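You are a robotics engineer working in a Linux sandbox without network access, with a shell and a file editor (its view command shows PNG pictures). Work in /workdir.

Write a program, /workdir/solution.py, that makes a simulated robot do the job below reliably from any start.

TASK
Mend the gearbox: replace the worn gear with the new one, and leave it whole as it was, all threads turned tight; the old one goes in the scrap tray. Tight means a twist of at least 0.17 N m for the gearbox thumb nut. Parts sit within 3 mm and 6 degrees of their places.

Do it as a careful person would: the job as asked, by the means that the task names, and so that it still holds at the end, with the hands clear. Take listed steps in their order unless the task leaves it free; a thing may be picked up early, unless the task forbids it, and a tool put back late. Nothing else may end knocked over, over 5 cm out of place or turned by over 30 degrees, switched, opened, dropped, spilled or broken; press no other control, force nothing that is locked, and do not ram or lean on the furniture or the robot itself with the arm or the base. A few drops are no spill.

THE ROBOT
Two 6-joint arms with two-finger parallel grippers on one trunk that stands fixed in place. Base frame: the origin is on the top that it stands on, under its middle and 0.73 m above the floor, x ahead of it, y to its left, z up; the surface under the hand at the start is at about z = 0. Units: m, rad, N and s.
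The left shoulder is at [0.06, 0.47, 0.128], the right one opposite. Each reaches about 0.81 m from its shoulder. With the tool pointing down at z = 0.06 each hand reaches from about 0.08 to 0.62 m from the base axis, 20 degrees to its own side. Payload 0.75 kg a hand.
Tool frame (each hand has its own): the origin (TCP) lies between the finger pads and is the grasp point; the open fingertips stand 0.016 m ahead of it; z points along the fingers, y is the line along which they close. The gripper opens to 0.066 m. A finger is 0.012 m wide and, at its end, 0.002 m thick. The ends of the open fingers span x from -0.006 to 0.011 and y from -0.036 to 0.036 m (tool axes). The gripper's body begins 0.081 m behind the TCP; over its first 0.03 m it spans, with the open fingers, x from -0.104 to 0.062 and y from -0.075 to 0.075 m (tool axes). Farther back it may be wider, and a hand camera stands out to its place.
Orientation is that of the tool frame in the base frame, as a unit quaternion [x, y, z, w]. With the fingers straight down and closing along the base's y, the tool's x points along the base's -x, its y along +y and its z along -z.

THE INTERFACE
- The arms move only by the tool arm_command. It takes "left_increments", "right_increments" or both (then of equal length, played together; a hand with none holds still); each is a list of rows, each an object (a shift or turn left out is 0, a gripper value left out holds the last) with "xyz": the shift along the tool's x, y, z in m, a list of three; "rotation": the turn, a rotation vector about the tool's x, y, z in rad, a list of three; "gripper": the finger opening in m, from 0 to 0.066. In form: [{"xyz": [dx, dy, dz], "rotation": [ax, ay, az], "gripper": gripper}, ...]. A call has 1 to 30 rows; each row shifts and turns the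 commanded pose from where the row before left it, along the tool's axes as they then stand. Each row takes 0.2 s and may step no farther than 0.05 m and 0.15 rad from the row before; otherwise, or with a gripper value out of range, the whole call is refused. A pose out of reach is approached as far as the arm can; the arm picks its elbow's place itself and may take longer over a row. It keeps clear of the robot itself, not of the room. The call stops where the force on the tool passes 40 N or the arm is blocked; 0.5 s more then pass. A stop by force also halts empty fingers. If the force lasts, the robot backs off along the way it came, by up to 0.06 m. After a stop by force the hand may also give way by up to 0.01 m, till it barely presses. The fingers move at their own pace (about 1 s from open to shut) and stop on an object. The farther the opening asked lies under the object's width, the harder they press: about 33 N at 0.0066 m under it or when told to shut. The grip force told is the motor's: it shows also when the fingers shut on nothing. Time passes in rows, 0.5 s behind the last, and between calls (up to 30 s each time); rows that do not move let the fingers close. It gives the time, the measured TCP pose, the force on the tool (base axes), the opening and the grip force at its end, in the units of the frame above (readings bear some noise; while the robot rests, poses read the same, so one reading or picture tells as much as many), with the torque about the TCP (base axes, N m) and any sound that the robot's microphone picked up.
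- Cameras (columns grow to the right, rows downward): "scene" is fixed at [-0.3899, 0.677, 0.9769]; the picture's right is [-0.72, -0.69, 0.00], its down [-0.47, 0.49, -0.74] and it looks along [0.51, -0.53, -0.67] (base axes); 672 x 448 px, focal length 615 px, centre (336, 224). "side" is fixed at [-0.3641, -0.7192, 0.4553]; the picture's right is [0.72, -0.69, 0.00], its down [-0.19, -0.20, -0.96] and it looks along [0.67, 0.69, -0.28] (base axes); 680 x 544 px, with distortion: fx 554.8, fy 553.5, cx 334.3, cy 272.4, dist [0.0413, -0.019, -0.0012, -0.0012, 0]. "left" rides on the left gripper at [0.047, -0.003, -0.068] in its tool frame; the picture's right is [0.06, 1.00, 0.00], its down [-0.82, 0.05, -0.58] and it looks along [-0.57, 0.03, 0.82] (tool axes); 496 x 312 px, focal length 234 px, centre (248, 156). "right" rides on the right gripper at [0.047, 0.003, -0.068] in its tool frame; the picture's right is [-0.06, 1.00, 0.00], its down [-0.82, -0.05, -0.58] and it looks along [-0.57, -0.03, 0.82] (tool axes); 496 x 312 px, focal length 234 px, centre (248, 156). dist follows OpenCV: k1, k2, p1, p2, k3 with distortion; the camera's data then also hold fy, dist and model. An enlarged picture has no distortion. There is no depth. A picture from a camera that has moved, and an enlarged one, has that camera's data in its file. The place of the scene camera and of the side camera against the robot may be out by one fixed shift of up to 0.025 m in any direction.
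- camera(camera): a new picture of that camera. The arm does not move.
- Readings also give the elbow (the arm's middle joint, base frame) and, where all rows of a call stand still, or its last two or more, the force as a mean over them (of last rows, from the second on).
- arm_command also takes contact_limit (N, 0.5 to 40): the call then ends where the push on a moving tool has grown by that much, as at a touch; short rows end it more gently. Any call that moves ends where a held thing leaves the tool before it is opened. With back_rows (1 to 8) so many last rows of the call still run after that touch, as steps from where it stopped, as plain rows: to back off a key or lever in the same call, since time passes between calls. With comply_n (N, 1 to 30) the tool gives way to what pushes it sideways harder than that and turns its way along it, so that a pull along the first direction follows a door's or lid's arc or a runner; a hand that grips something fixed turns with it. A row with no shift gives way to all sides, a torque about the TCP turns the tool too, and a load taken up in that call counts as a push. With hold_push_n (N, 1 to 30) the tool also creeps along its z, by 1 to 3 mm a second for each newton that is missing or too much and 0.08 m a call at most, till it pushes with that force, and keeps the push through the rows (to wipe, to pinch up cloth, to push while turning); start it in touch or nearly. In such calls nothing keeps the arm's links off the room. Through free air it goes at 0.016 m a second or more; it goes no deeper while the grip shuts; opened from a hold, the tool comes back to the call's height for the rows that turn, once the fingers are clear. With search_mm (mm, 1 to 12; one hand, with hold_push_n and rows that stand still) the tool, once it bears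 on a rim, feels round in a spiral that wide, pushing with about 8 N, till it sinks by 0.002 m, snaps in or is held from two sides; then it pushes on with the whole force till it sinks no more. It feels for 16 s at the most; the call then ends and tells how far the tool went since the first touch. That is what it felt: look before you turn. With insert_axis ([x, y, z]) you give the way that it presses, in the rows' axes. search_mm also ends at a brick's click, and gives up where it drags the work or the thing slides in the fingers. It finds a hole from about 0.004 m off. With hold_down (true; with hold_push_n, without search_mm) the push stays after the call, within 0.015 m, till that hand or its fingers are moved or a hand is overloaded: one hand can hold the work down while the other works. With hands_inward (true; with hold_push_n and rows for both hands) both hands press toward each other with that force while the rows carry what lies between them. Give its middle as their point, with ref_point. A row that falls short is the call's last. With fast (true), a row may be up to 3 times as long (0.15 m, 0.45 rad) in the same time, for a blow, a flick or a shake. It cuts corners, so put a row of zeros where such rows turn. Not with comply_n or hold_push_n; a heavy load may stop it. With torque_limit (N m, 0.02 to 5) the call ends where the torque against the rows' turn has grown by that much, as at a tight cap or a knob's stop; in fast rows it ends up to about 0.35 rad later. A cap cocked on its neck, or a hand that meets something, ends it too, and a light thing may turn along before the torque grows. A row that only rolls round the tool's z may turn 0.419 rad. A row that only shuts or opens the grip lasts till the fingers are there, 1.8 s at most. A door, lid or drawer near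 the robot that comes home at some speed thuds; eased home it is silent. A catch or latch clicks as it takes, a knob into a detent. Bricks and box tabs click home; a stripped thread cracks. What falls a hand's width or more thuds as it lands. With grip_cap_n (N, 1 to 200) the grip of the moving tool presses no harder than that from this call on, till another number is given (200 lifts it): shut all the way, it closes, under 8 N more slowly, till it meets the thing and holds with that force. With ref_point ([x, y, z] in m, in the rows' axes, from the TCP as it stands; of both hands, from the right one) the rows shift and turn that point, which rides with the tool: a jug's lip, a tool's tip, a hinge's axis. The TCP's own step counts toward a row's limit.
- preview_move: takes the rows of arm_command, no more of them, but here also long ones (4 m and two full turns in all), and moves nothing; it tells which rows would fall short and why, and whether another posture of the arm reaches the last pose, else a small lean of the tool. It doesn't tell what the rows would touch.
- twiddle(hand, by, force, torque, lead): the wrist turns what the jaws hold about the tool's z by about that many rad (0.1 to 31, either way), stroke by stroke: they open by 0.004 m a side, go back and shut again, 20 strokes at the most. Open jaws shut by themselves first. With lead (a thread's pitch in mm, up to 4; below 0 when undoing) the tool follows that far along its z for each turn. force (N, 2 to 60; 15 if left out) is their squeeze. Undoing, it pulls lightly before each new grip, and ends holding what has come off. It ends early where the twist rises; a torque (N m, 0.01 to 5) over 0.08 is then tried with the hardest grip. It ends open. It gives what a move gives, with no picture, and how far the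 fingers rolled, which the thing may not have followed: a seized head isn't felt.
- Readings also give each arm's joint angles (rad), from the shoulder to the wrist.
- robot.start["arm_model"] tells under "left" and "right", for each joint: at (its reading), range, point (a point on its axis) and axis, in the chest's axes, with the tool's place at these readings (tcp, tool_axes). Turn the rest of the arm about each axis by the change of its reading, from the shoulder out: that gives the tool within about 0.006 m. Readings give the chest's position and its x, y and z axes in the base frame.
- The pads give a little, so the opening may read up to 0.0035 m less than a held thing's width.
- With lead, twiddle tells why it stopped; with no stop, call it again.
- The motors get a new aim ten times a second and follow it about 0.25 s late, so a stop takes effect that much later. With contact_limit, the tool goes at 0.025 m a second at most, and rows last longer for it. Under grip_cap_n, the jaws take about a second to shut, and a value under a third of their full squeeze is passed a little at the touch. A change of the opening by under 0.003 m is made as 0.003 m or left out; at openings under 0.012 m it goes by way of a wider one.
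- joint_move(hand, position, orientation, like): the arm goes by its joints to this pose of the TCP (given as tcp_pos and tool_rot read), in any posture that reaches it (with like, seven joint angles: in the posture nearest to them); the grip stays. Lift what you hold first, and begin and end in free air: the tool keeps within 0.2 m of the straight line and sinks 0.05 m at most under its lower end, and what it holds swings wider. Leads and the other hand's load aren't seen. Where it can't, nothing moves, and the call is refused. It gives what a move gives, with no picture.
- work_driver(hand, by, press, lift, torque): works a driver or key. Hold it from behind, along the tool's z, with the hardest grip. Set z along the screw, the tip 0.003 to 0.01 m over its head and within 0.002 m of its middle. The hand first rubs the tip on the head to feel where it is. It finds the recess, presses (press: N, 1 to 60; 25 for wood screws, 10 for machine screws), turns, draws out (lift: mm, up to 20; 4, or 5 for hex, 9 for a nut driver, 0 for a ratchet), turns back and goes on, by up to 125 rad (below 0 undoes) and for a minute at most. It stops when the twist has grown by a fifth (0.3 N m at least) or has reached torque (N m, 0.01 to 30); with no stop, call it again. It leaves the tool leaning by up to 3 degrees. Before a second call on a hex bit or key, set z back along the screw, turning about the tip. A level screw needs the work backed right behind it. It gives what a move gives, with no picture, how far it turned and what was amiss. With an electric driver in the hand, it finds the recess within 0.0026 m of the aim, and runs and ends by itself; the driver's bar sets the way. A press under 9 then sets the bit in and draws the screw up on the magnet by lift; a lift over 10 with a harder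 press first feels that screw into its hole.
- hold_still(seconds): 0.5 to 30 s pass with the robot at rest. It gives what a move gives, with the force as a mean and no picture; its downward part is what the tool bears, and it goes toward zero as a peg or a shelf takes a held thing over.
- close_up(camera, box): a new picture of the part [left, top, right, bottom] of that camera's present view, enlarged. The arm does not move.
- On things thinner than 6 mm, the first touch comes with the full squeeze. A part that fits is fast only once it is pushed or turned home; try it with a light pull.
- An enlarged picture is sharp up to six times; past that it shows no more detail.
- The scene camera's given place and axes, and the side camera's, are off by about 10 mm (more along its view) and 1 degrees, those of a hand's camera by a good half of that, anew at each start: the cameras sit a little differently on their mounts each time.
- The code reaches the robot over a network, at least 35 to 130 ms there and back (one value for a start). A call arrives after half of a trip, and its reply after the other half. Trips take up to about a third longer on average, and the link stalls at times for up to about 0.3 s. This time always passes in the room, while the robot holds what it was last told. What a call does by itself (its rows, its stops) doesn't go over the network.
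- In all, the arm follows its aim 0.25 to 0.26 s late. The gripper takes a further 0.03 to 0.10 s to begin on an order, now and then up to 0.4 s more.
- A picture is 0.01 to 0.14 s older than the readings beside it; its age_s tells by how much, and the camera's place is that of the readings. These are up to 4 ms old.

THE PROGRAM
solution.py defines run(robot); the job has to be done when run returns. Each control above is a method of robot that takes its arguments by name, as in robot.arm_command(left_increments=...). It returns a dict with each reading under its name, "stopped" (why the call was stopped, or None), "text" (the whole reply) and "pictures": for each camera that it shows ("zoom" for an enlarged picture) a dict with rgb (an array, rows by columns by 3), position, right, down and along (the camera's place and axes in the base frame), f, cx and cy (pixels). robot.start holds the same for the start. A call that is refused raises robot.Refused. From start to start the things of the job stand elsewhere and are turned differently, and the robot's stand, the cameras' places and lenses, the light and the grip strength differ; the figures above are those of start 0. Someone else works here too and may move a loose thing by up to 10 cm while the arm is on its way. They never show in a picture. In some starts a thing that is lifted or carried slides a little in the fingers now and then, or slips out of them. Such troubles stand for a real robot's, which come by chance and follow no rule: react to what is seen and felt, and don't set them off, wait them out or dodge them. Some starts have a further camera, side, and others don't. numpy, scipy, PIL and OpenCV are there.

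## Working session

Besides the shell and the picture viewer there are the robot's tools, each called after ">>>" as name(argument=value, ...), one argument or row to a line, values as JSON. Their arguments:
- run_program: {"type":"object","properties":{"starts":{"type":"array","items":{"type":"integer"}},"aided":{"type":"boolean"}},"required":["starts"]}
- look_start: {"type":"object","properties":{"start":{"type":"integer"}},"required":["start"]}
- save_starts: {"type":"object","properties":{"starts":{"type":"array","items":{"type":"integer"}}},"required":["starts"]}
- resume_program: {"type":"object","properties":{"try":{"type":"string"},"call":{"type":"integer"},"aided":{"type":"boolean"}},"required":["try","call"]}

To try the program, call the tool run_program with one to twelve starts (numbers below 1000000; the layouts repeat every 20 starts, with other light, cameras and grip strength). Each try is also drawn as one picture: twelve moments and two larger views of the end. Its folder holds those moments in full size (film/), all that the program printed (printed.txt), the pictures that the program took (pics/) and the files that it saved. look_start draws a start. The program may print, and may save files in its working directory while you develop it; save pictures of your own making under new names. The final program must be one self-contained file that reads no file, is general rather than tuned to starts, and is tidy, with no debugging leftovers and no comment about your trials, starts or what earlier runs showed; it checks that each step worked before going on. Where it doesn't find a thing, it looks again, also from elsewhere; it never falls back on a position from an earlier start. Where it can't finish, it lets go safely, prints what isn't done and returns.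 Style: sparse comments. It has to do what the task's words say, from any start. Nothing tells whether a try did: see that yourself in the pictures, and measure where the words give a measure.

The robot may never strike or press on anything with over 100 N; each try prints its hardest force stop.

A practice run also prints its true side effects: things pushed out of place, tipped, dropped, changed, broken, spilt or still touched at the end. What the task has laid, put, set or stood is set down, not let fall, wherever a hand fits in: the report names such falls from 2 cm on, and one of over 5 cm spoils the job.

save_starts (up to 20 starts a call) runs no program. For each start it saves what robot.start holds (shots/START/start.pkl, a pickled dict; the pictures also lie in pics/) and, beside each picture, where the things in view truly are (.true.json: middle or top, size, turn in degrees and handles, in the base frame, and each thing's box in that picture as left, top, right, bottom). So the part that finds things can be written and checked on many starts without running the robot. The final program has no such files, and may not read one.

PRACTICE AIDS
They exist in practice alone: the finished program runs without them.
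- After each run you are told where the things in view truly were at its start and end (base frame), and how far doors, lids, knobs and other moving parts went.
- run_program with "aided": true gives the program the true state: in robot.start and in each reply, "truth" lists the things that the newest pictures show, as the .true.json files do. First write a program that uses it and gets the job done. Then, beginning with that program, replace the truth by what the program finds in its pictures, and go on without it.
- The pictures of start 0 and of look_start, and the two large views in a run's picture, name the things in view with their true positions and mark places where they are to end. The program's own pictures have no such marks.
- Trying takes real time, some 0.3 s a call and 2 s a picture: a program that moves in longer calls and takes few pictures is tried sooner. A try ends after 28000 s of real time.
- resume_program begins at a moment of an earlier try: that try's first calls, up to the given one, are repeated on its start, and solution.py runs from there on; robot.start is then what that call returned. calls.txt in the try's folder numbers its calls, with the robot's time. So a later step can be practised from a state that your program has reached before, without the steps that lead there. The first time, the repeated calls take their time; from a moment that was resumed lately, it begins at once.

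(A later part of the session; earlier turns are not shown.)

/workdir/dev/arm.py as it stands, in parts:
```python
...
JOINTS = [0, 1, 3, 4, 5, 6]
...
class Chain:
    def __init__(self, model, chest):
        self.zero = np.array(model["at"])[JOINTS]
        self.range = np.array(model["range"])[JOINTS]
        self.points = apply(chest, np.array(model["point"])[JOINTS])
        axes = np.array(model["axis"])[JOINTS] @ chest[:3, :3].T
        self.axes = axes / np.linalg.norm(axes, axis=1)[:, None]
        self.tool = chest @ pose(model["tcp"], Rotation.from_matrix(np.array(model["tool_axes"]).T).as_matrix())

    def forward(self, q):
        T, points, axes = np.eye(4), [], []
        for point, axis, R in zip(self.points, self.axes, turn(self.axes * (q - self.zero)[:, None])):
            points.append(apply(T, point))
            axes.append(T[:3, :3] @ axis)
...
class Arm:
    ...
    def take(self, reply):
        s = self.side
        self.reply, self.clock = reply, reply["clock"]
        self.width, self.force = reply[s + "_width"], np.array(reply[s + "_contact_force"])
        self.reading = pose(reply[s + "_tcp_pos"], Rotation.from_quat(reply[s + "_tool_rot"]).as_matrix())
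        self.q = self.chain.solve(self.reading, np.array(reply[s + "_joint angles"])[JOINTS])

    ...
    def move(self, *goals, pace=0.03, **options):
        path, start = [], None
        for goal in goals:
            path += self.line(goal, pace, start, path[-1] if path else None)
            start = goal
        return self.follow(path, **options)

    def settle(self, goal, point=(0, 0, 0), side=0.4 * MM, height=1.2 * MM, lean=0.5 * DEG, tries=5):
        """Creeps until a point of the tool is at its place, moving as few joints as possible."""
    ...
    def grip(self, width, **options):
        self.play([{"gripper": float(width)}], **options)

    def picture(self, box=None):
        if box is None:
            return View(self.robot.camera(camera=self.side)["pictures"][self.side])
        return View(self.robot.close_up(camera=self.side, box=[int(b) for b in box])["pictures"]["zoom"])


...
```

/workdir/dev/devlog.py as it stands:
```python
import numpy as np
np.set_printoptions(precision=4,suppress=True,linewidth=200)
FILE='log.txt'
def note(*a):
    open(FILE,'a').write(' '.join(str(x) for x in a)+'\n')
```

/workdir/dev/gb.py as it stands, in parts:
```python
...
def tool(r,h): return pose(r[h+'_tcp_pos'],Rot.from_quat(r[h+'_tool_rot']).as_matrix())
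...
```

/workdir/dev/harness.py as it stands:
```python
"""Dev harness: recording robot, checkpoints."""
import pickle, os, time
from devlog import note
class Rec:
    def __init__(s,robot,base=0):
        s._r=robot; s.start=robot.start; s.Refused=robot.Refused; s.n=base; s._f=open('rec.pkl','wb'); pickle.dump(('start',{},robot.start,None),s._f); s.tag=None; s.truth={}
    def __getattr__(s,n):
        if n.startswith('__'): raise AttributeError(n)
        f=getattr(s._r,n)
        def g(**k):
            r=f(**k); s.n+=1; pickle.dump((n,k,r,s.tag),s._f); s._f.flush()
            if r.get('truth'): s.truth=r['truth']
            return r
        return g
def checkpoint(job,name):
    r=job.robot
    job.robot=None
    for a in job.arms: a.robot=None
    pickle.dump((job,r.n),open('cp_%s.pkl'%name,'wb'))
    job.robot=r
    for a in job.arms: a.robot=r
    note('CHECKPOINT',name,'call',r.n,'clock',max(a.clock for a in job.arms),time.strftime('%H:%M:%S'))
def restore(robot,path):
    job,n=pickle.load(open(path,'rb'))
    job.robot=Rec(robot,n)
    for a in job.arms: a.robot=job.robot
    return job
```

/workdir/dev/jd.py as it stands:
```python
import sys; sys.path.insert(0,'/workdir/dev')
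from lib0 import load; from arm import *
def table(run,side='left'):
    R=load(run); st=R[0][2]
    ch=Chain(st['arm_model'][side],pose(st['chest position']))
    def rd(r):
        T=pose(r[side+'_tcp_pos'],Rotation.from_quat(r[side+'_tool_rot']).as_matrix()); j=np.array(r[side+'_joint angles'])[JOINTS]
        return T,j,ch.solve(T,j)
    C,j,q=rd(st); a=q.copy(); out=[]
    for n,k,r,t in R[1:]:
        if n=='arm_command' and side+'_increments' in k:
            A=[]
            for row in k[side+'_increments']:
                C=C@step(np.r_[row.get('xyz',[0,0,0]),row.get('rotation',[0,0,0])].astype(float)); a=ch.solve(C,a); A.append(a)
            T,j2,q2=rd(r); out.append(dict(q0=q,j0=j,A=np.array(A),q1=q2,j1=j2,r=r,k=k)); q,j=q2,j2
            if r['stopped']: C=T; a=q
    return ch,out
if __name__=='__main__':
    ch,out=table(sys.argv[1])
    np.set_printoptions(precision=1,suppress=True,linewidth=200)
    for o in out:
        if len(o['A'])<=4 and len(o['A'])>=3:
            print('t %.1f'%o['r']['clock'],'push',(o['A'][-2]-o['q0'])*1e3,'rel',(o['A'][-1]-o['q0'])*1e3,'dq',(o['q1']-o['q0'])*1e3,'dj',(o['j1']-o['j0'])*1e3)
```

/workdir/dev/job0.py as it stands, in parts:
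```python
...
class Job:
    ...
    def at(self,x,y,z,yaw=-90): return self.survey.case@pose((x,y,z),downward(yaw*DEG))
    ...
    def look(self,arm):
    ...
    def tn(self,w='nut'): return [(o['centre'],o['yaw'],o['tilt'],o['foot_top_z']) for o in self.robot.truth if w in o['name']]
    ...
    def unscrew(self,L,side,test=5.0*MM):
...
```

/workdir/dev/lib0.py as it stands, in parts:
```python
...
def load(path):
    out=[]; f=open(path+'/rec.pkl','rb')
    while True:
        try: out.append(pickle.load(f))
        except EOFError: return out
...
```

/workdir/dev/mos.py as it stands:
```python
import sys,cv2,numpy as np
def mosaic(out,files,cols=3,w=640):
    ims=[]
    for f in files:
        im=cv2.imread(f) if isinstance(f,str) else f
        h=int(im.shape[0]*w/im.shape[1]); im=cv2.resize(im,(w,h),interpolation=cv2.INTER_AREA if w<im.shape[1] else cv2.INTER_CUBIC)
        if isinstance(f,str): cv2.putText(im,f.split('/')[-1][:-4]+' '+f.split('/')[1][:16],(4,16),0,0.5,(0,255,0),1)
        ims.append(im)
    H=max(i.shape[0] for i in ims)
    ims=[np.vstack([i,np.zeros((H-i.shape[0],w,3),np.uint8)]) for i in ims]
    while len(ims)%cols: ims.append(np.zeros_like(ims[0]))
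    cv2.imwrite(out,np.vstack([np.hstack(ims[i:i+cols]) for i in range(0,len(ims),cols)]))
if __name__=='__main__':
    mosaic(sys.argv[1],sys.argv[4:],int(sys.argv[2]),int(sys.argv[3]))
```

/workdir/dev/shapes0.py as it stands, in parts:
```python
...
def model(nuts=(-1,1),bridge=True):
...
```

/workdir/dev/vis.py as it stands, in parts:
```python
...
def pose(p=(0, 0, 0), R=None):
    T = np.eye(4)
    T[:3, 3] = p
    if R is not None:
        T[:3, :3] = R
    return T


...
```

```bash
cd /workdir && ls runs/009_start4/pics/*.png | tail -12; P=runs/009_start4/pics; python3 dev/mos.py view/m.png 3 600 $(ls $P/*.png | tail -9)
```

```text
runs/009_start4/pics/033_left.png
runs/009_start4/pics/037_left.png
runs/009_start4/pics/044_left.png
runs/009_start4/pics/048_left.png
runs/009_start4/pics/054_left.png
runs/009_start4/pics/058_left.png
runs/009_start4/pics/059_zoom.png
runs/009_start4/pics/061_left.png
runs/009_start4/pics/064_left.png
runs/009_start4/pics/066_left.png
runs/009_start4/pics/068_left.png
runs/009_start4/pics/069_zoom.png
```

View /workdir/view/m.png

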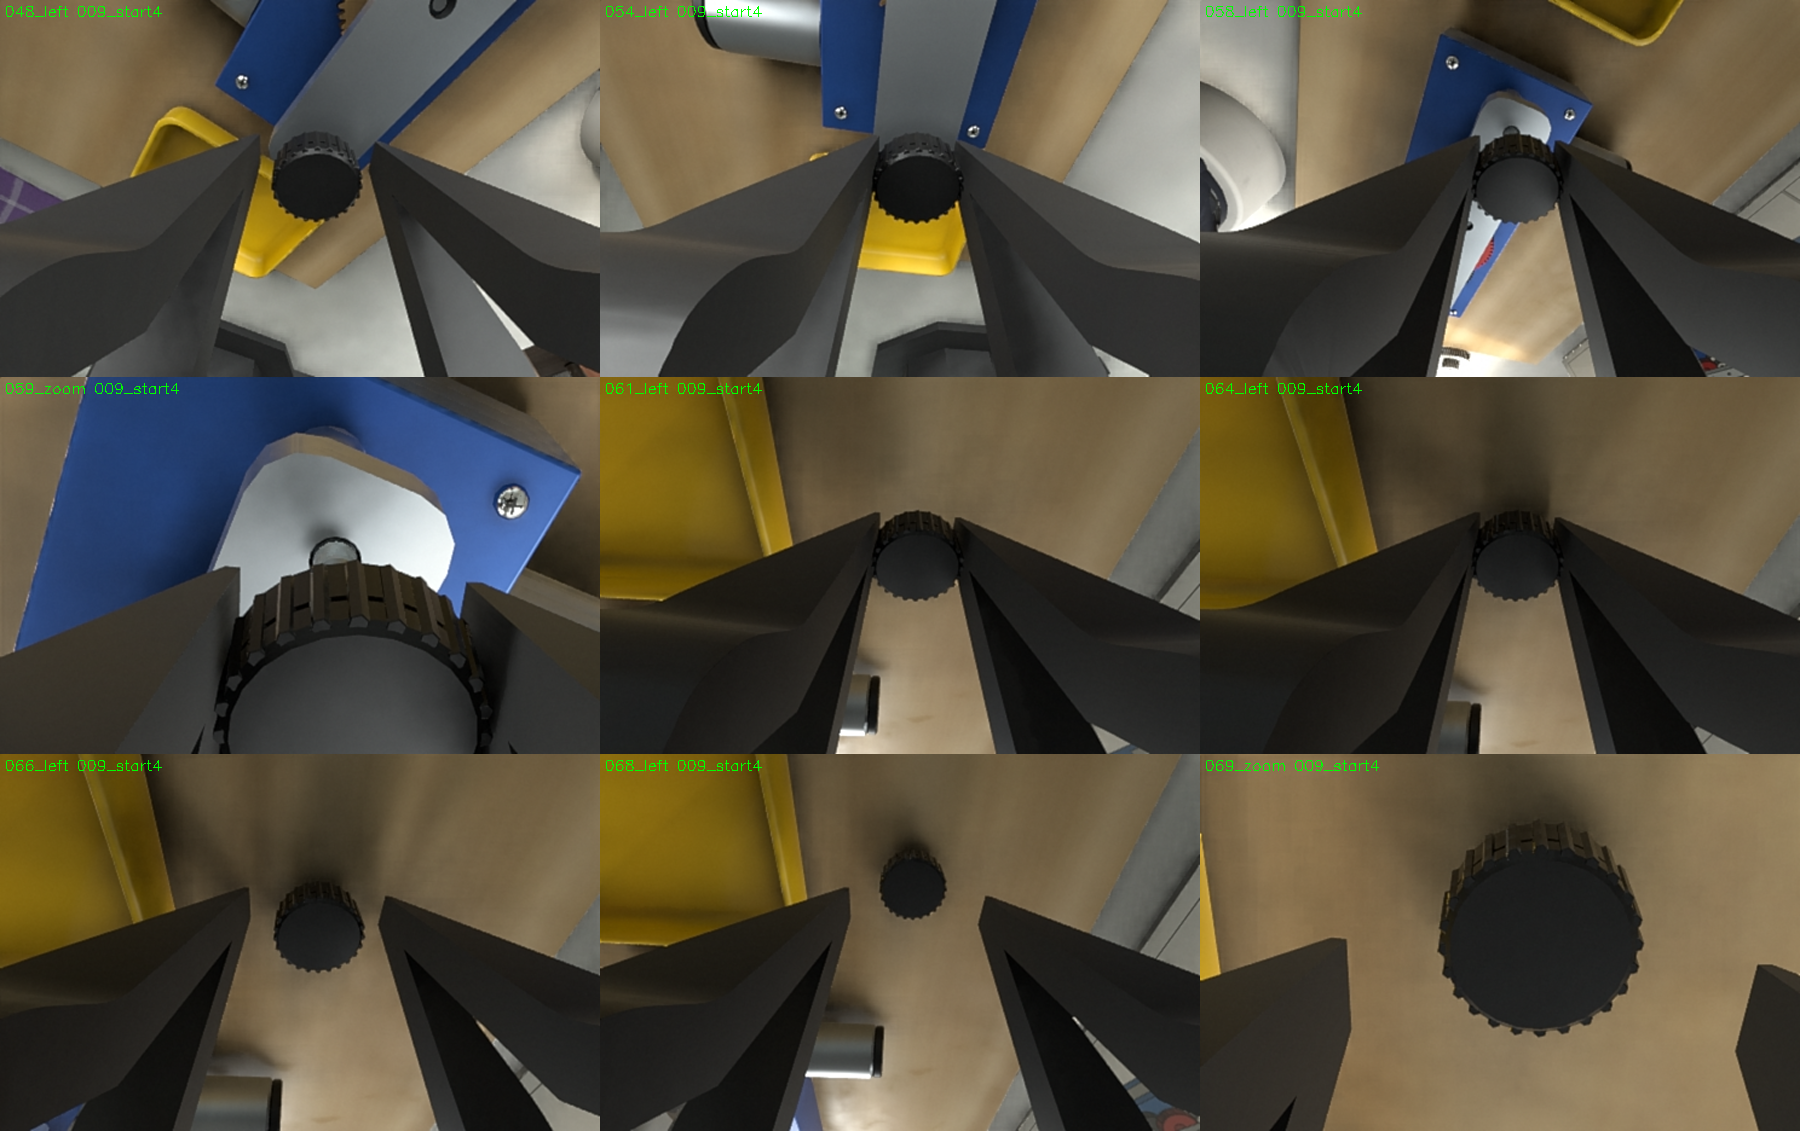

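```bash
cd /workdir
cat > solution.py <<'E'
import sys,os,time
sys.path.insert(0,'/workdir/dev')
from job0 import *
def run(robot):
    J=restore(robot,'/workdir/runs/009_start4/cp_nut1down.pkl'); robot=J.robot
    L,R=J.arms; at=J.at; look=J.look
    J.unscrew(R,-1,test=6.2*MM)
    R.move(at(.08,-.13,.125,90),at(.08,-.13,.04,90))
    R.move(at(.08,-.13,.026,90),pace=.006)
    R.grip(.04); R.move(at(.08,-.13,.07,90)); note(J.tn())
    # new gear pictures
    g=(.073,-.243)
    R.move(at(*g,.10,90),width=.066); R.picture(); R.picture([166,30,330,133])
    R.move(at(*g,.05,90)); R.picture(); R.picture([166,50,330,153]); note(J.tn('new'))
    R.move(at(*g,.05,0)); R.picture(); R.picture([166,50,330,153])
    R.move(at(*g,.15,0),at(.1,-.35,.22,0))
    checkpoint(J,'nutsdown')
    L.move(at(0,.018,.16),width=.045); look(L)
    L.move(at(0,.018,.11)); look(L)
    L.settle(at(0,.018,.11)); L.move(at(0,.018,.086),pace=.008); look(L); L.settle(at(0,.018,.086),height=.8*MM)
    L.grip(0); note('bridge',L.width); look(L)
    L.move(at(0,.018,.106),pace=.004); J.bridge=False; look(L); note(J.tn('bridge'),L.force)
    L.move(at(0,.018,.12)); look(L)
    L.move(at(.14,.018,.12),at(.14,.018,.04)); look(L)
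    L.move(at(.14,.018,.021),pace=.006); L.picture(); note(J.tn('bridge'))
    L.grip(.045); L.move(at(.14,.018,.06)); L.picture(); L.move(at(.14,.018,.14)); look(L); note(J.tn('bridge'))
    checkpoint(J,'bridgedown')
    for y,yaw in ((.036,-90),(0,-90),(0,-180),(.036,0),(-.01,-60)):
        L.move(at(0,y,.118,yaw),width=.066); look(L); L.picture([150,60,346,183])
    L.move(at(0,0,.118,-90)); look(L)
    for b in ([230,280,330,345],[250,250,350,315]): robot.close_up(camera='scene',box=b)
    checkpoint(J,'gears')
E
```

```text
(no output)
```

>>> resume_program(
  try="runs/009_start4",
  call=56,
  aided=true,
)

```text
start 4: the program ran to its end; ended at 342 s after 167 calls; force stops 4, the hardest at 51 N; side effects: gb case was pushed out of place; picture: runs/010_start4/film.png
truly, at the start (base frame, m): output gear middle [0.175, -0.001, 0.048], turned -90.0 degrees; new gear middle [0.248, -0.208, 0.014], turned 92.0 degrees; middle gear middle [0.175, 0.035, 0.058], turned -90.0 degrees; bearing bridge middle [0.175, 0.035, 0.077], turned -90.0 degrees; gearbox thumb nut middle [0.175, 0.123, 0.089], turned -90.0 degrees; gearbox thumb nut middle [0.175, -0.053, 0.089], turned -90.0 degrees; worn gear middle [0.175, 0.071, 0.053], turned -90.0 degrees; scrap top [0.175, 0.213, 0.013], turned -90.0 degrees; dust cloth middle [0.351, 0.424, 0.001], its own corners [[0.218, 0.56, 0.002], [0.214, 0.3, 0.001], [0.477, 0.293, 0.001], [0.48, 0.553, 0.002]], 100% lying open; scrap tray middle [0.175, 0.213, 0.02], turned -90.0 degrees
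truly, at the end (base frame, m): output gear middle [0.317, -0.004, 0.048], turned -88.0 degrees; new gear middle [0.251, -0.219, 0.01], turned 93.0 degrees; middle gear middle [0.316, 0.031, 0.058], turned -81.0 degrees; bearing bridge middle [0.318, 0.031, 0.085], turned -89.0 degrees; gearbox thumb nut middle [0.277, 0.19, 0.018], turned -130.0 degrees; gearbox thumb nut middle [0.319, -0.057, 0.09], turned -96.0 degrees; worn gear middle [0.314, 0.067, 0.053], turned -88.0 degrees; scrap top [0.178, 0.205, 0.013], turned -89.0 degrees; gearbox board middle [0.216, 0.027, 0.005], turned -89.0 degrees; gearbox case middle [0.341, 0.032, 0.049], turned -88.0 degrees; scrap tray middle [0.178, 0.205, 0.02], turned -89.0 degrees; gearbox leaflet middle [0.492, 0.034, 0.133], turned -92.0 degrees; dust cloth middle [0.351, 0.424, 0.001], its own corners [[0.218, 0.56, 0.002], [0.214, 0.3, 0.001], [0.477, 0.293, 0.001], [0.48, 0.553, 0.002]], 100% lying open
```

```bash
cd /workdir; ls runs; grep -v went runs/010*/log.txt | cut -c1-220
```

```text
002_start4
002_start7
003_start4
004_start4
005_start0
005_start4
006_start4
007_start4
008_start4
009_start4
010_start4
look 104.9 0.82 346 surprise [-0.15  7.28 -1.35 -0.39 -2.01  5.97] at [  0.4 -83.  180.9] G [172.9  36.   -0.8] m [ 0.4  -0.04 -0.   -0.04 -0.01  0.  ]
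look 108.0 0.81 324 surprise [ 0.07 -0.48 -0.8   0.2   0.05  0.28] at [  1.6 -87.3 124.4] G [173.1  35.9  -0.8] m [ 0.34 -0.03 -0.   -0.03 -0.    0.  ]
look 110.5 0.75 163 surprise [-0.4  -0.53  0.19 -0.46 -0.72  0.24] at [  1.5 -88.  124.2] G [173.2  36.2  -0.8] m [ 0.93 -0.18  0.    0.32 -0.16  0.  ]
look 113.3 0.85 188 surprise [-0.31 -0.16 -0.54  0.46 -0.41 -0.07] at [  0.8 -88.  123.8] G [173.2  36.2  -0.8] m [ 0.9  -0.21 -0.    0.36 -0.09  0.  ]
look 115.2 0.75 82 surprise [-0.49 -0.42  0.23  0.04 -0.21 -0.02] at [  1.  -87.9 123.9] G [173.2  36.3  -0.8] m [ 0.93 -0.13  0.    0.4  -0.06  0.  ]
    settle right [-1.1 -0.1 -0.9 -0.4  0.8  0. ]
    settle right [ -0.1   0.6  -0.8   0.7   0.8 -51.8]
    settle right [ -1.5  -0.3  -0.7   0.3   0.7 -69. ]
    settle right [ -1.4  -0.3  -0.7   0.    0.4 -77.7]
    settle right [ -1.1   0.2  -0.5  -0.    0.1 -80.9]
    settle right [ -1.2   1.1  -0.7   0.1  -0.1 -80.6]
look 124.6 0.73 87 surprise [ 0.06  0.16 -0.84  0.53  0.08  0.21] at [  0.7 -88.7  96.4] G [173.4  36.4  -0.8] m [ 0.97 -0.14  0.    0.42 -0.06  0.  ]
NUT [ -0.36 -88.24  81.32] guess 0.0 0.44 [([0.273, 0.198, 0.018], -130.0, 0, [0.009, 0.026]), ([0.175, -0.052, 0.089], -90.0, 0, [0.081, 0.098])]
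    settle right [-0.7  0.7  2.9  0.3  0.6  0. ]
    settle right [-0.2 -0.9 -1.6  0.3 -0.1 -3.6]
    settle right [-1.2 -0.6  1.2 -0.  -0.3 -1.4]
    settle right [-1.7 -0.2  1.6  0.1  0.2 -0.5]
    settle right [ 0.2  0.5  1.   0.4 -0.3 -0.4]
    settle right [ 0.5  0.4  0.7  0.3 -0.5 -0.4]
turned 0 7.900000000000006 0.0221 [ -0.21 -88.06  98.72] [-2.4 -4.5  0.4] [0.02, 0.0, 0.02] -0.018684969176881523
look 135.3 0.82 56 surprise [-0.05  0.06  0.6  -0.17 -0.06  0.1 ] at [  0.  -88.   99.3] G [173.4  36.4  -0.8] m [ 0.97 -0.14  0.    0.43 -0.06  0.  ]
NUT [  0.05 -87.44  82.24] guess 1.24 0.43 [([0.273, 0.198, 0.018], -130.0, 0, [0.009, 0.026]), ([0.175, -0.052, 0.09], -32.0, 0, [0.081, 0.098])]
    settle right [-0.  -0.   1.   0.3 -0.3  0. ]
turned 1 4.599999999999994 0.0221 [  0.02 -87.79  99.78] [-1.8 -0.8  3.3] [-0.04, 0.0, 0.03] -2.7326047318702127
look 143.8 0.78 55 surprise [ 0.04  0.09  0.23 -0.11 -0.13 -0.1 ] at [  1.  -87.1  99.7] G [173.2  36.5  -0.8] m [ 0.97 -0.13  0.    0.44 -0.06  0.  ]
NUT [  0.11 -87.62  83.19] guess 2.16 0.46 [([0.273, 0.198, 0.018], -130.0, 0, [0.009, 0.026]), ([0.175, -0.052, 0.091], -57.0, 0, [0.082, 0.099])]
    settle right [-1.  -0.9  1.5  0.  -0.4  0. ]
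    settle right [-1.1 -1.   1.7  0.  -0.4  0.6]
    settle right [-1.6  1.6  3.8  0.4 -0.4  0.1]
    settle right [-0.3  0.9  2.3  0.1 -0.8  0.4]
    settle right [-0.8  0.4  1.4 -0.3 -0.6  0.4]
    settle right [ 0.1  0.8  3.3 -0.2 -0.3  0.2]
turned 2 7.199999999999989 0.0221 [ -0.04 -88.96  97.77] [ 0.1 -1.3 -2.3] [-0.02, 0.0, 0.0] 3.0243300000000004
look 152.1 0.81 55 surprise [-0.12  0.28 -0.08 -0.13  0.09  0.08] at [  0.7 -89.3  97.2] G [173.4  36.3  -0.8] m [ 0.96 -0.13  0.    0.43 -0.06  0.  ]
NUT [ -0.03 -87.45  83.2 ] guess 3.11 0.44 [([0.273, 0.198, 0.018], -130.0, 0, [0.009, 0.026]), ([0.175, -0.052, 0.091], -58.0, 0, [0.082, 0.099])]
    settle right [-0.7  1.3  4.  -0.3 -0.6 -0. ]
    settle right [-1.6  1.8  4.2 -0.4 -0.7  0.1]
    settle right [-1.6  2.4  5.1 -0.2 -0.8  0.1]
    settle right [-1.2  3.2  4.5 -0.1 -0.9  0. ]
    settle right [-1.   2.7  3.5 -0.3 -0.8  0.1]
    settle right [-1.   2.8  3.6 -0.3 -0.8  0.1]
turned 3 6.700000000000017 0.0221 [ -0.38 -90.42  97.61] [0.1 7.5 1.8] [0.0, 0.0, -0.02] 3.0243300000000004
look 160.0 0.82 56 surprise [ 0.16  0.18 -0.12 -0.08  0.    0.19] at [  2.8 -91.2  97.9] G [173.4  36.2  -0.8] m [ 0.96 -0.13  0.    0.44 -0.05  0.  ]
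NUT [  0.16 -87.6   82.99] guess 3.12 0.45 [([0.273, 0.198, 0.018], -130.0, 0, [0.009, 0.026]), ([0.175, -0.052, 0.091], -59.0, 0, [0.082, 0.099])]
    settle right [-2.7  3.3  3.1 -0.3 -1.1 -0. ]
    settle right [-3.7  3.4  3.  -0.6 -1.2  0.2]
    settle right [-4.4  3.6  3.1 -0.6 -1.2  0.3]
    settle right [-4.8  3.2  3.3 -0.8 -0.9  0.3]
    settle right [-5.1  2.4  3.6 -0.9 -0.3 -0.3]
    settle right [-5.2  2.   3.7 -0.9 -0.2 -0.3]
turned 4 5.699999999999989 0.0219 [ -0.   -88.49  96.77] [-2.2  7.2  6. ] [0.02, 0.0, -0.02] 3.0243300000000004
look 167.3 0.78 51 surprise [-0.61  0.22  0.6  -0.17 -0.54  0.02] at [  4.9 -90.   96.3] G [173.7  36.4  -0.8] m [ 0.96 -0.12  0.    0.45 -0.06  0.  ]
NUT [ -0.01 -87.79  82.34] guess 2.91 0.47 [([0.273, 0.198, 0.018], -130.0, 0, [0.009, 0.026]), ([0.175, -0.052, 0.091], -61.0, 0, [0.082, 0.099])]
    settle right [-4.8  2.   4.1 -1.2 -0.3 -0. ]
    settle right [-4.9  2.1  4.  -1.2 -0.3  0.1]
    settle right [-4.9  2.1  4.3 -1.3 -0.4  0.1]
    settle right [-4.7  1.9  4.6 -1.4 -0.3 -0.1]
    settle right [-4.8  1.8  4.4 -1.3  0.2 -0.4]
    settle right [-4.8  1.8  4.4 -1.4  0.2 -0.4]
CHECKPOINT nut5_-1 call 113 clock 171.9 10:19:48
turned 5 10.299999999999983 0.0242 [  1.34 -88.82  96.18] [-4.7  4.7 11. ] [-0.02, 0.0, 0.02] 3.0243300000000004
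look 178.8 0.79 51 surprise [ 0.15 -0.07  0.06 -0.15  0.48  0.07] at [  6.  -89.4  96.2] G [173.8  36.5  -0.8] m [ 0.96 -0.12  0.    0.44 -0.05  0.  ]
NUT [  0.6  -87.84  82.6 ] guess 2.26 0.45 [([0.273, 0.198, 0.018], -130.0, 0, [0.009, 0.026]), ([0.175, -0.052, 0.091], -63.0, 0, [0.082, 0.099])]
    settle right [-6.   1.5  4.4 -1.6  0.5  0. ]
    settle right [-6.   1.6  4.4 -1.6  0.5  0.1]
    settle right [-6.1  1.6  4.5 -1.8  0.4  0.1]
    settle right [-6.1  1.6  4.6 -1.9  0.3  0.1]
    settle right [-6.2  1.6  4.6 -1.9  0.3  0.1]
    settle right [-6.2  1.6  4.6 -1.8  0.7 -0. ]
turned 6 10.0 0.0242 [  2.35 -88.6   95.93] [-5.5  3.6 15.8] [0.02, -0.04, 0.0] 3.0243300000000004
look 190.0 0.78 52 surprise [-0.61 -0.29 -0.15 -0.18  0.42  0.03] at [  6.4 -89.4  96.3] G [174.4  36.7  -0.7] m [ 0.95 -0.13  0.    0.44 -0.05  0.  ]
NUT [  0.68 -87.79  82.77] guess 2.52 0.44 [([0.274, 0.198, 0.018], -130.0, 0, [0.009, 0.026]), ([0.177, -0.052, 0.091], -63.0, 0, [0.082, 0.099])]
    settle right [-6.4  1.4  4.5 -2.   1.   0. ]
    settle right [-6.5  1.5  4.6 -2.1  0.7  0.2]
    settle right [-6.5  1.5  4.6 -2.1  0.7  0.2]
    settle right [-6.6  1.4  4.6 -2.1  0.9  0. ]
    settle right [-6.6  1.4  4.6 -2.1  0.9  0. ]
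    settle right [-6.5  1.4  4.6 -2.   1.2  0. ]
turned 7 10.099999999999994 0.0244 [  2.06 -88.84  95.91] [-7.3  3.3 24.7] [-0.01, 0.01, -0.03] 3.0243300000000004
look 201.3 0.77 52 surprise [-0.66  0.27  0.09 -0.12  0.41 -0.19] at [  6.4 -89.6  96.1] G [174.9  36.7  -0.6] m [ 0.95 -0.13  0.    0.43 -0.04  0.  ]
NUT [  0.73 -88.    82.58] guess 2.69 0.43 [([0.274, 0.198, 0.018], -130.0, 0, [0.009, 0.026]), ([0.177, -0.052, 0.091], -63.0, 0, [0.082, 0.099])]
    settle right [-6.4  1.7  4.5 -1.9  1.5  0. ]
    settle right [-6.5  1.7  4.5 -2.   1.4  0.1]
    settle right [-6.6  1.8  4.5 -2.   1.3  0.3]
    settle right [-6.6  1.8  4.5 -2.   1.3  0.3]
    settle right [-6.5  1.9  4.5 -1.9  1.6  0.4]
    settle right [-6.3  4.   3.9 -0.9  2.4 -0.3]
turned 8 10.5 0.0242 [  1.92 -92.    96.05] [-8.1  4.6 23.2] [0.03, 0.03, 0.03] 3.0243300000000004
look 213.0 0.77 51 surprise [-0.66  3.21  0.2  -0.14  0.4  -0.02] at [  6.2 -91.1  96.3] G [175.7  34.8  -0.4] m [ 0.94 -0.13  0.    0.43 -0.04  0.  ]
NUT [  0.79 -88.53  83.09] guess 2.5 0.41 [([0.274, 0.195, 0.018], -130.0, 0, [0.009, 0.026]), ([0.178, -0.055, 0.091], -61.0, 0, [0.082, 0.099])]
    settle right [-6.2  3.1  4.8 -0.6  1.8  0. ]
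    settle right [-6.3  3.1  4.8 -0.5  1.8  0. ]
    settle right [-6.2  3.3  4.7 -0.3  2.   0. ]
    settle right [-6.   4.2  4.7  0.6  1.5  0.3]
    settle right [-6.4 13.   4.6  2.5  0.7 -0.6]
    settle right [-5.9 13.1  4.8  2.4  0.6 -0.4]
turned 9 11.199999999999989 0.0244 [   1.46 -100.1    96.19] [ 0.1 -0.1 35.4] [-0.01, 0.02, 0.02] 3.0243300000000004
    STOP stopped in row 1 (right hand): the force on the tool passed its limit at 41 N (the readings are from after the stop); the commanded pose is now the measured one
look 225.0 0.55 41 surprise [-1.71  0.83  0.26 -0.03  0.39 -0.37] at [  3.4 -99.9  96.6] G [176.7  34.1   0.4] m [ 0.94 -0.13  0.    0.43 -0.04  0.  ]
NUT [  0.59 -87.79  83.65] guess 3.01 0.08 [([0.273, 0.186, 0.018], -130.0, 0, [0.009, 0.026]), ([0.178, -0.065, 0.091], -61.0, 0, [0.082, 0.099])]
    settle right [-3.5 11.9  5.   2.2  0.  -0. ]
    settle right [ 0.9 -2.7  5.3  0.3 -0.4 -0.1]
    settle right [-0.4  5.2 -8.8 -0.9  0.7 -0.1]
    settle right [ 0.5  0.7  4.4  0.9 -0.4 -0.6]
    settle right [-2.5  0.3 -2.3 -0.7  0.4  0.2]
    settle right [ 1.1 -1.6  3.   0.6 -0.1 -0.2]
turned 10 7.699999999999989 0.0168 [  0.42 -85.9   98.22] [2.1 9.1 2.5] [0.03, -0.04, -0.04] 3.0243300000000004
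look 236.6 0.62 53 surprise [ 1.24  0.19 -0.19 -0.07 -0.25 -0.25] at [  7.5 -86.9 114.5] G [176.2  34.    1.1] m [ 0.94 -0.13  0.    0.43 -0.04  0.  ]
    STOP stopped in row 22 (right hand): the force on the tool passed its limit at 47 N (the readings are from after the stop); the commanded pose is now the measured one
    STOP stopped in row 18 (right hand): the force on the tool passed its limit at 41 N (the readings are from after the stop); the commanded pose is now the measured one
[([0.274, 0.193, 0.018], -130.0, 0, [0.009, 0.026]), ([0.18, -0.058, 0.09], -95.0, 0, [0.082, 0.099])]
[([0.251, -0.218, 0.01], 93.0, 0, [0.0, 0.019])]
CHECKPOINT nutsdown call 174 clock 275.8 10:24:15
look 279.4 0.8 225 surprise [-1.57  5.09  0.46 -0.33 -0.17 -0.03] at [  0.2  22.8 154.7] G [176.3  32.8   1.4] m [0.91 0.22 0.   0.39 0.36 0.  ]
look 281.4 0.75 198 surprise [-0.39 -0.01 -0.29 -0.09  0.21 -0.27] at [  1.1  18.2 108.8] G [176.5  32.8   1.4] m [0.91 0.22 0.   0.39 0.36 0.  ]
    settle left [-1.1 -0.2  1.2 -0.1  0.1  0.2]
    settle left [-0.8 -0.   1.1 -0.1 -0.1 -0.2]
    settle left [-0.4 -0.   1.2 -0.1 -0.1 -0.2]
    settle left [-0.   0.2  1.1 -0.  -0.3  0.1]
look 287.4 0.75 181 surprise [-0.19  0.11 -0.06  0.04  0.19 -0.25] at [ 1.  18.4 86.4] G [176.7  32.8   1.3] m [0.91 0.22 0.   0.38 0.36 0.  ]
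    settle left [-1.  -0.4 -0.4 -0.1 -0.   0.3]
    settle left [ 0.4 -0.4  1.7 -0.3 -0.6  0. ]
    settle left [-0.9  0.3  1.3 -0.1 -0.2  0.2]
    settle left [-0.  -0.1  1.2 -0.1 -0.6  0. ]
    settle left [-0.1  0.1  1.3 -0.2 -0.2  0. ]
    settle left [-0.2  0.1  1.2 -0.2 -0.   0. ]
bridge 0.0271
look 295.2 0.73 137 surprise [-0.13  0.02  0.05 -0.03 -0.12 -0.01] at [ 0.1 17.8 84.9] G [176.7  32.8   1.4] m [0.91 0.22 0.   0.38 0.36 0.  ]
look 298.0 0.37 58 surprise [-0.05  0.1   0.25 -0.15 -0.25 -0.12] at [-0.4 18.2 96. ] G [176.7  32.9   1.4] m [0.9  0.22 0.   0.38 0.36 0.  ]
[([0.178, 0.029, 0.086], -88.0, 5, [0.072, 0.099])] [ 1.7 -8.8 -5.8]
look 299.6 0.32 53 surprise [ 1.42  0.23 -1.38 -0.44 -0.15  0.33] at [ -1.1  21.3 102.5] G [176.7  32.9   1.4] m [0.9  0.22 0.   0.38 0.36 0.  ]
look 303.0 0.0 0 surprise [ 0.02  0.01 -0.02  0.   -0.01  0.  ] at [141.1  12.3  78.6] G [176.7  32.9   1.4] m [0.9  0.22 0.   0.38 0.36 0.  ]
    STOP stopped in row 6 (left hand): the force on the tool passed its limit at 51 N (the readings are from after the stop); the commanded pose is now the measured one
[([0.318, 0.03, 0.085], -90.0, 5, [0.072, 0.098])]
look 308.8 0.0 0 surprise [-0.07 -0.01  0.04 -0.    0.02  0.  ] at [138.3  20.9 125.9] G [176.7  32.9   1.4] m [0.9  0.22 0.   0.38 0.36 0.  ]
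[([0.318, 0.031, 0.085], -89.0, 5, [0.072, 0.097])]
CHECKPOINT bridgedown call 203 clock 308.8 10:25:38
look 311.2 0.01 2 surprise [-1.05  1.7  -4.36  1.    0.25  0.41] at [  0.4  39.4 113.7] G [176.7  32.9   1.4] m [0.9  0.22 0.   0.38 0.36 0.  ]
look 313.2 0.0 0 surprise [-1.98 -1.78  1.13 -0.52  0.27  0.13] at [ -0.3   2.4 103.6] G [176.7  32.9   1.4] m [0.9  0.22 0.   0.38 0.36 0.  ]
look 317.9 0.05 16 surprise [ 1.93 -2.4   0.97 -1.75 -0.9  -0.  ] at [  1.3  -1.3 124.1] G [176.7  32.9   1.4] m [0.9  0.22 0.   0.38 0.36 0.  ]
look 326.2 0.13 22 surprise [ 0.11 -1.92  3.86 -2.38 -0.58  0.46] at [ -0.7  37.1 116.7] G [176.7  32.9   1.4] m [0.9  0.22 0.   0.38 0.36 0.  ]
look 333.5 0.12 21 surprise [-0.64  0.17 -5.33  3.24 -0.6   0.79] at [ -1.3  -9.9 111.7] G [176.7  32.9   1.4] m [0.9  0.22 0.   0.38 0.36 0.  ]
look 340.8 0.0 0 surprise [-2.02  0.33 -1.71  0.05  0.48  0.37] at [  0.6   0.6 117.3] G [176.7  32.9   1.4] m [0.9  0.22 0.   0.38 0.36 0.  ]
CHECKPOINT gears call 223 clock 340.8 10:26:35
```

```bash
cd /workdir && python3 - <<'E'
import sys,pickle; sys.path.insert(0,'dev')
from arm import *
st=pickle.load(open('shots/4/start.pkl','rb'))
for s in ('left','right'):
    ch=Chain(st['arm_model'][s],pose(st['chest position']))
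    print(s,ch.zero,'\n',ch.range.T,'\n',ch.axes,ch.axes[5]@ch.tool[:3,2])
E
```

```text
left [ 0.1841 -0.2929  1.6486  0.      1.793   0.1853] 
 [[-3.0543 -1.8151  0.0349 -3.0543 -1.8326 -3.0543]
 [ 3.0543  1.2217  3.1067  3.0543  2.1991  3.0543]] 
 [[ 0.      0.     -1.    ]
 [ 0.1831  0.9831  0.    ]
 [ 0.1831  0.9831  0.    ]
 [-0.9604  0.1789 -0.2134]
 [ 0.1831  0.9831  0.    ]
 [ 0.007  -0.0013  1.    ]] -0.9999996801782407
right [ 0.0005 -0.0684  1.7289  0.0019  1.4909  0.0018] 
 [[-3.0543 -1.8151  0.0349 -3.0543 -1.8326 -3.0543]
 [ 3.0543  1.2217  3.1067  3.0543  2.1991  3.0543]] 
 [[ 0.      0.      1.    ]
 [-0.0005  1.      0.    ]
 [-0.0005  1.      0.    ]
 [ 0.996   0.0005 -0.0895]
 [-0.0003  1.      0.0018]
 [-0.0097  0.0018 -1.    ]] 0.9999996784055118
```

```bash
cd /workdir && python3 - <<'E'
s=open('dev/arm.py').read()
s=s.replace('''        self.zero = np.array(model["at"])[JOINTS]
''','''        self.tool = chest @ pose(model["tcp"], Rotation.from_matrix(np.array(model["tool_axes"]).T).as_matrix())
        axes = np.array(model["axis"])[JOINTS] @ chest[:3, :3].T
        self.sense = np.r_[np.ones(5), -np.sign(axes[5] @ self.tool[:3, 2])]
        self.axes = axes * (self.sense / np.linalg.norm(axes, axis=1))[:, None]
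        self.zero = np.array(model["at"])[JOINTS] * self.sense
''')
s=s.replace('''        axes = np.array(model["axis"])[JOINTS] @ chest[:3, :3].T
        self.axes = axes / np.linalg.norm(axes, axis=1)[:, None]
        self.tool = chest @ pose(model["tcp"], Rotation.from_matrix(np.array(model["tool_axes"]).T).as_matrix())

''','\n')
s=s.replace('''np.array(reply[s + "_joint angles"])[JOINTS])''','''np.array(reply[s + "_joint angles"])[JOINTS] * self.chain.sense)''')
open('dev/arm.py','w').write(s)
s=open('dev/jd.py').read()
s=s.replace("[JOINTS]\n","[JOINTS]*ch.sense\n")
open('dev/jd.py','w').write(s)
E
sed -n 22,40p dev/arm.py
python3 - <<'E'
import sys; sys.path.insert(0,'/workdir/dev')
from jd import *
import matplotlib
E
python3 - <<'E'
import sys; sys.path.insert(0,'/workdir/dev')
from jd import *
np.set_printoptions(precision=2,suppress=True,linewidth=200)
for run,side in (('runs/007_start4','left'),('runs/008_start4','left'),('runs/004_start4','left'),('runs/006_start4','left')):
    try: ch,out=table('/workdir/'+run,side)
    except Exception as e: print(e); continue
    L=[];Tq=[]
    for o in out:
        if o['r']['stopped']: break
        J=ch.forward(o['q1'])[1]; tau=J.T@np.r_[o['r'][side+'_contact_force'],o['r'][side+'_moment']]
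        L.append(o['A'][-1]-o['q1']); Tq.append(tau)
    L=np.array(L);Tq=np.array(Tq)
    print(run,len(L))
    for j in range(6):
        p=np.polyfit(L[:,j],Tq[:,j],1); print(j,p,'lag sd',L[:,j].std()*1e3,'res',np.std(Tq[:,j]-np.polyval(p,L[:,j])),'corr',np.corrcoef(L[:,j],Tq[:,j])[0,1])
E
```

```text
class Chain:
    def __init__(self, model, chest):
        self.tool = chest @ pose(model["tcp"], Rotation.from_matrix(np.array(model["tool_axes"]).T).as_matrix())
        axes = np.array(model["axis"])[JOINTS] @ chest[:3, :3].T
        self.sense = np.r_[np.ones(5), -np.sign(axes[5] @ self.tool[:3, 2])]
        self.axes = axes * (self.sense / np.linalg.norm(axes, axis=1))[:, None]
        self.zero = np.array(model["at"])[JOINTS] * self.sense
        self.range = np.array(model["range"])[JOINTS]
        self.points = apply(chest, np.array(model["point"])[JOINTS])

    def forward(self, q):
        T, points, axes = np.eye(4), [], []
        for point, axis, R in zip(self.points, self.axes, turn(self.axes * (q - self.zero)[:, None])):
            points.append(apply(T, point))
            axes.append(T[:3, :3] @ axis)
            T = T @ pose(point - R @ point, R)
        T = T @ self.tool
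        return T, np.vstack([np.cross(axes, T[:3, 3] - np.array(points)).T, np.array(axes).T])
runs/007_start4 39
0 [-22.62  -0.09] lag sd 1.2702825318960382 res 0.21739740616552122 corr -0.13102917806861836
1 [-127.43   -1.04] lag sd 6.688242165587365 res 0.4154523423040586 corr -0.8988908055048337
2 [-223.7    -0.44] lag sd 3.1570894791581976 res 0.7318018632402459 corr -0.6944272570279283
3 [-21.15   0.33] lag sd 1.879584531268176 res 0.12675699342148858 corr -0.2992149705562875
4 [-70.15   0.1 ] lag sd 1.9836600891481853 res 0.25838776226896315 corr -0.47415758186131235
5 [-0.64 -0.01] lag sd 6.14819201719424 res 0.022951876623300848 corr -0.16840807464387264
runs/008_start4 40
0 [-56.14  -0.1 ] lag sd 1.266374133891262 res 0.20973636973652368 corr -0.321018239655245
1 [-18.09  -0.2 ] lag sd 2.2899003541158582 res 0.513383828187839 corr -0.0804480132826142
2 [-199.5    -0.77] lag sd 2.227115216761602 res 0.5730352586827515 corr -0.6127511239700326
3 [-10.     0.17] lag sd 1.7200817346432855 res 0.1181964699908735 corr -0.14407866824400753
4 [-21.48   0.11] lag sd 2.333449482837422 res 0.23987966801933366 corr -0.2045576322616455
5 [-0.69 -0.  ] lag sd 7.503806493384068 res 0.02514878170179832 corr -0.20089095645285404
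runs/004_start4 128
0 [-15.97  -0.03] lag sd 1.5148413861424967 res 0.2382122845037833 corr -0.10106221178686849
1 [-28.25  -0.29] lag sd 9.521899727920305 res 0.4626859828016933 corr -0.5026072350033438
2 [-158.89    0.24] lag sd 3.795912397033428 res 0.8687319741286219 corr -0.5703039069645951
3 [-10.73   0.15] lag sd 2.217900375745922 res 0.10819767429126824 corr -0.21473657732199963
4 [-42.98  -0.15] lag sd 3.4781369197745824 res 0.5970039876286378 corr -0.24292615371001744
5 [-1.88 -0.01] lag sd 3.15797707108157 res 0.022156379432058722 corr -0.25940222887338665
runs/006_start4 10
0 [-52.75  -0.13] lag sd 2.3484278136301797 res 0.1998205690427487 corr -0.5269196096228662
1 [-11.44  -0.59] lag sd 9.182986576852784 res 0.8617555962841597 corr -0.12096697817761684
2 [-371.83    0.16] lag sd 3.736543513257447 res 0.7553176482838451 corr -0.8785632950174491
3 [25.5  -0.35] lag sd 1.962127106500002 res 0.10043435161657147 corr 0.445876318213761
4 [-309.18   -0.99] lag sd 2.2953029519406845 res 0.3121498977557893 corr -0.9153636096999312
5 [-3.83 -0.02] lag sd 3.596255012427635 res 0.022990157254815256 corr -0.5144211461057827Traceback (most recent call last):
  File "<stdin>", line 3, in <module>
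ModuleNotFoundError: No module named 'matplotlib'
```

```bash
cd /workdir && python3 - <<'E'
import sys; sys.path.insert(0,'/workdir/dev')
from jd import *
import pickle
np.set_printoptions(precision=2,suppress=True,linewidth=200)
R=load('runs/010_start4'); print(R[0][2].keys())
side='right'
ch,out=table('/workdir/runs/010_start4',side)
L=[];Tq=[]
for o in out:
    if o['r']['stopped']: break
    J=ch.forward(o['q1'])[1]; tau=J.T@np.r_[o['r'][side+'_contact_force'],o['r'][side+'_moment']]
    L.append(o['A'][-1]-o['q1']); Tq.append(tau)
L=np.array(L);Tq=np.array(Tq)
for l,t in list(zip(L,Tq))[20::4]: print(l*1e3,t)
for j in range(6):
    p=np.polyfit(L[20:,j],Tq[20:,j],1); print(j,p,'lag sd',L[20:,j].std()*1e3,'corr',np.corrcoef(L[20:,j],Tq[20:,j])[0,1])
E
```

```text
dict_keys(['stopped', 'text', 'clock', 'left_tcp_pos', 'left_tool_rot', 'left_contact_force', 'left_moment', 'left_width', 'left_finger_force', 'left_joint angles', 'left_elbow', 'right_tcp_pos', 'right_tool_rot', 'right_contact_force', 'right_moment', 'right_width', 'right_finger_force', 'right_joint angles', 'right_elbow', "left joints allow a turn about the tool's z of", 'chest position', 'chest axes', 'truth', 'pictures', 'arm_model'])
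[  -0.38   -9.97  -18.01   12.12   23.42 3009.98] [ 0.25 -0.46 -1.19  0.11 -0.56  0.01]
[  -8.4     8.3   -57.81   18.13   61.85 3029.38] [-0.31  0.23 -1.14 -0.08 -0.82 -0.05]
[  -4.61    4.25  -66.57   16.73   72.   1946.69] [ 0.02 -0.12 -2.11  0.02 -1.31 -0.02]
[-18.05  -5.95 -59.99  25.99  73.42 906.5 ] [ 0.83 -0.76 -2.42  0.2  -1.21 -0.01]
[ -5.28 -30.22 -34.1   29.52  62.2  809.2 ] [-0.09 -0.28 -1.89  0.02 -1.1   0.  ]
[ -6.3  -52.11 -16.16  31.54  62.78 182.9 ] [ 0.57 -0.93 -1.86  0.42 -0.84 -0.05]
[ 15.6  -59.49 -27.16  14.93  89.72   0.  ] [ 0.96 -4.2  -3.38  0.72 -0.23  0.04]
[ 21.86 -50.46 -52.28  19.21 124.25   0.  ] [ 1.45 -2.7  -2.91  0.75 -0.7   0.  ]
[  27.24  -17.53 -125.63   39.72  198.11    0.  ] [ 1.62 -7.27 -4.84  1.24  0.1  -0.06]
[  16.35  -11.62 -145.77   61.53  209.54 3106.58] [ 2.3  -5.88 -3.    1.29  0.46  0.04]
[ -14.72   -2.93 -176.46  102.96  211.   1931.82] [  3.41 -10.79  -7.53   2.    -0.42  -0.02]
[ -12.24  -24.78 -162.21   85.01  184.99 1718.45] [  2.53 -12.79  -9.1    1.75  -0.71   0.03]
[ -21.71  -42.27 -148.11   84.37  142.61 1027.61] [  2.77 -12.44  -9.3    1.67  -1.05  -0.04]
[ -12.34  -51.28 -161.18   64.53  148.05  339.94] [  1.49 -11.41  -8.53   1.23  -0.52   0.03]
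0 [-4.77  1.21] lag sd 15.891466895887618 corr -0.06427123120306606
1 [58.56 -3.68] lag sd 23.219774137970283 corr 0.2662160357078696
2 [52.86  0.38] lag sd 57.3749790542975 corr 0.8649179277966526
3 [16.59  0.01] lag sd 31.293025329319732 corr 0.7598933791273036
4 [ 0.93 -0.82] lag sd 60.65897578985218 corr 0.08280458855275272
5 [-0.01  0.02] lag sd 1148.1734405736634 corr -0.1844909581350679
```

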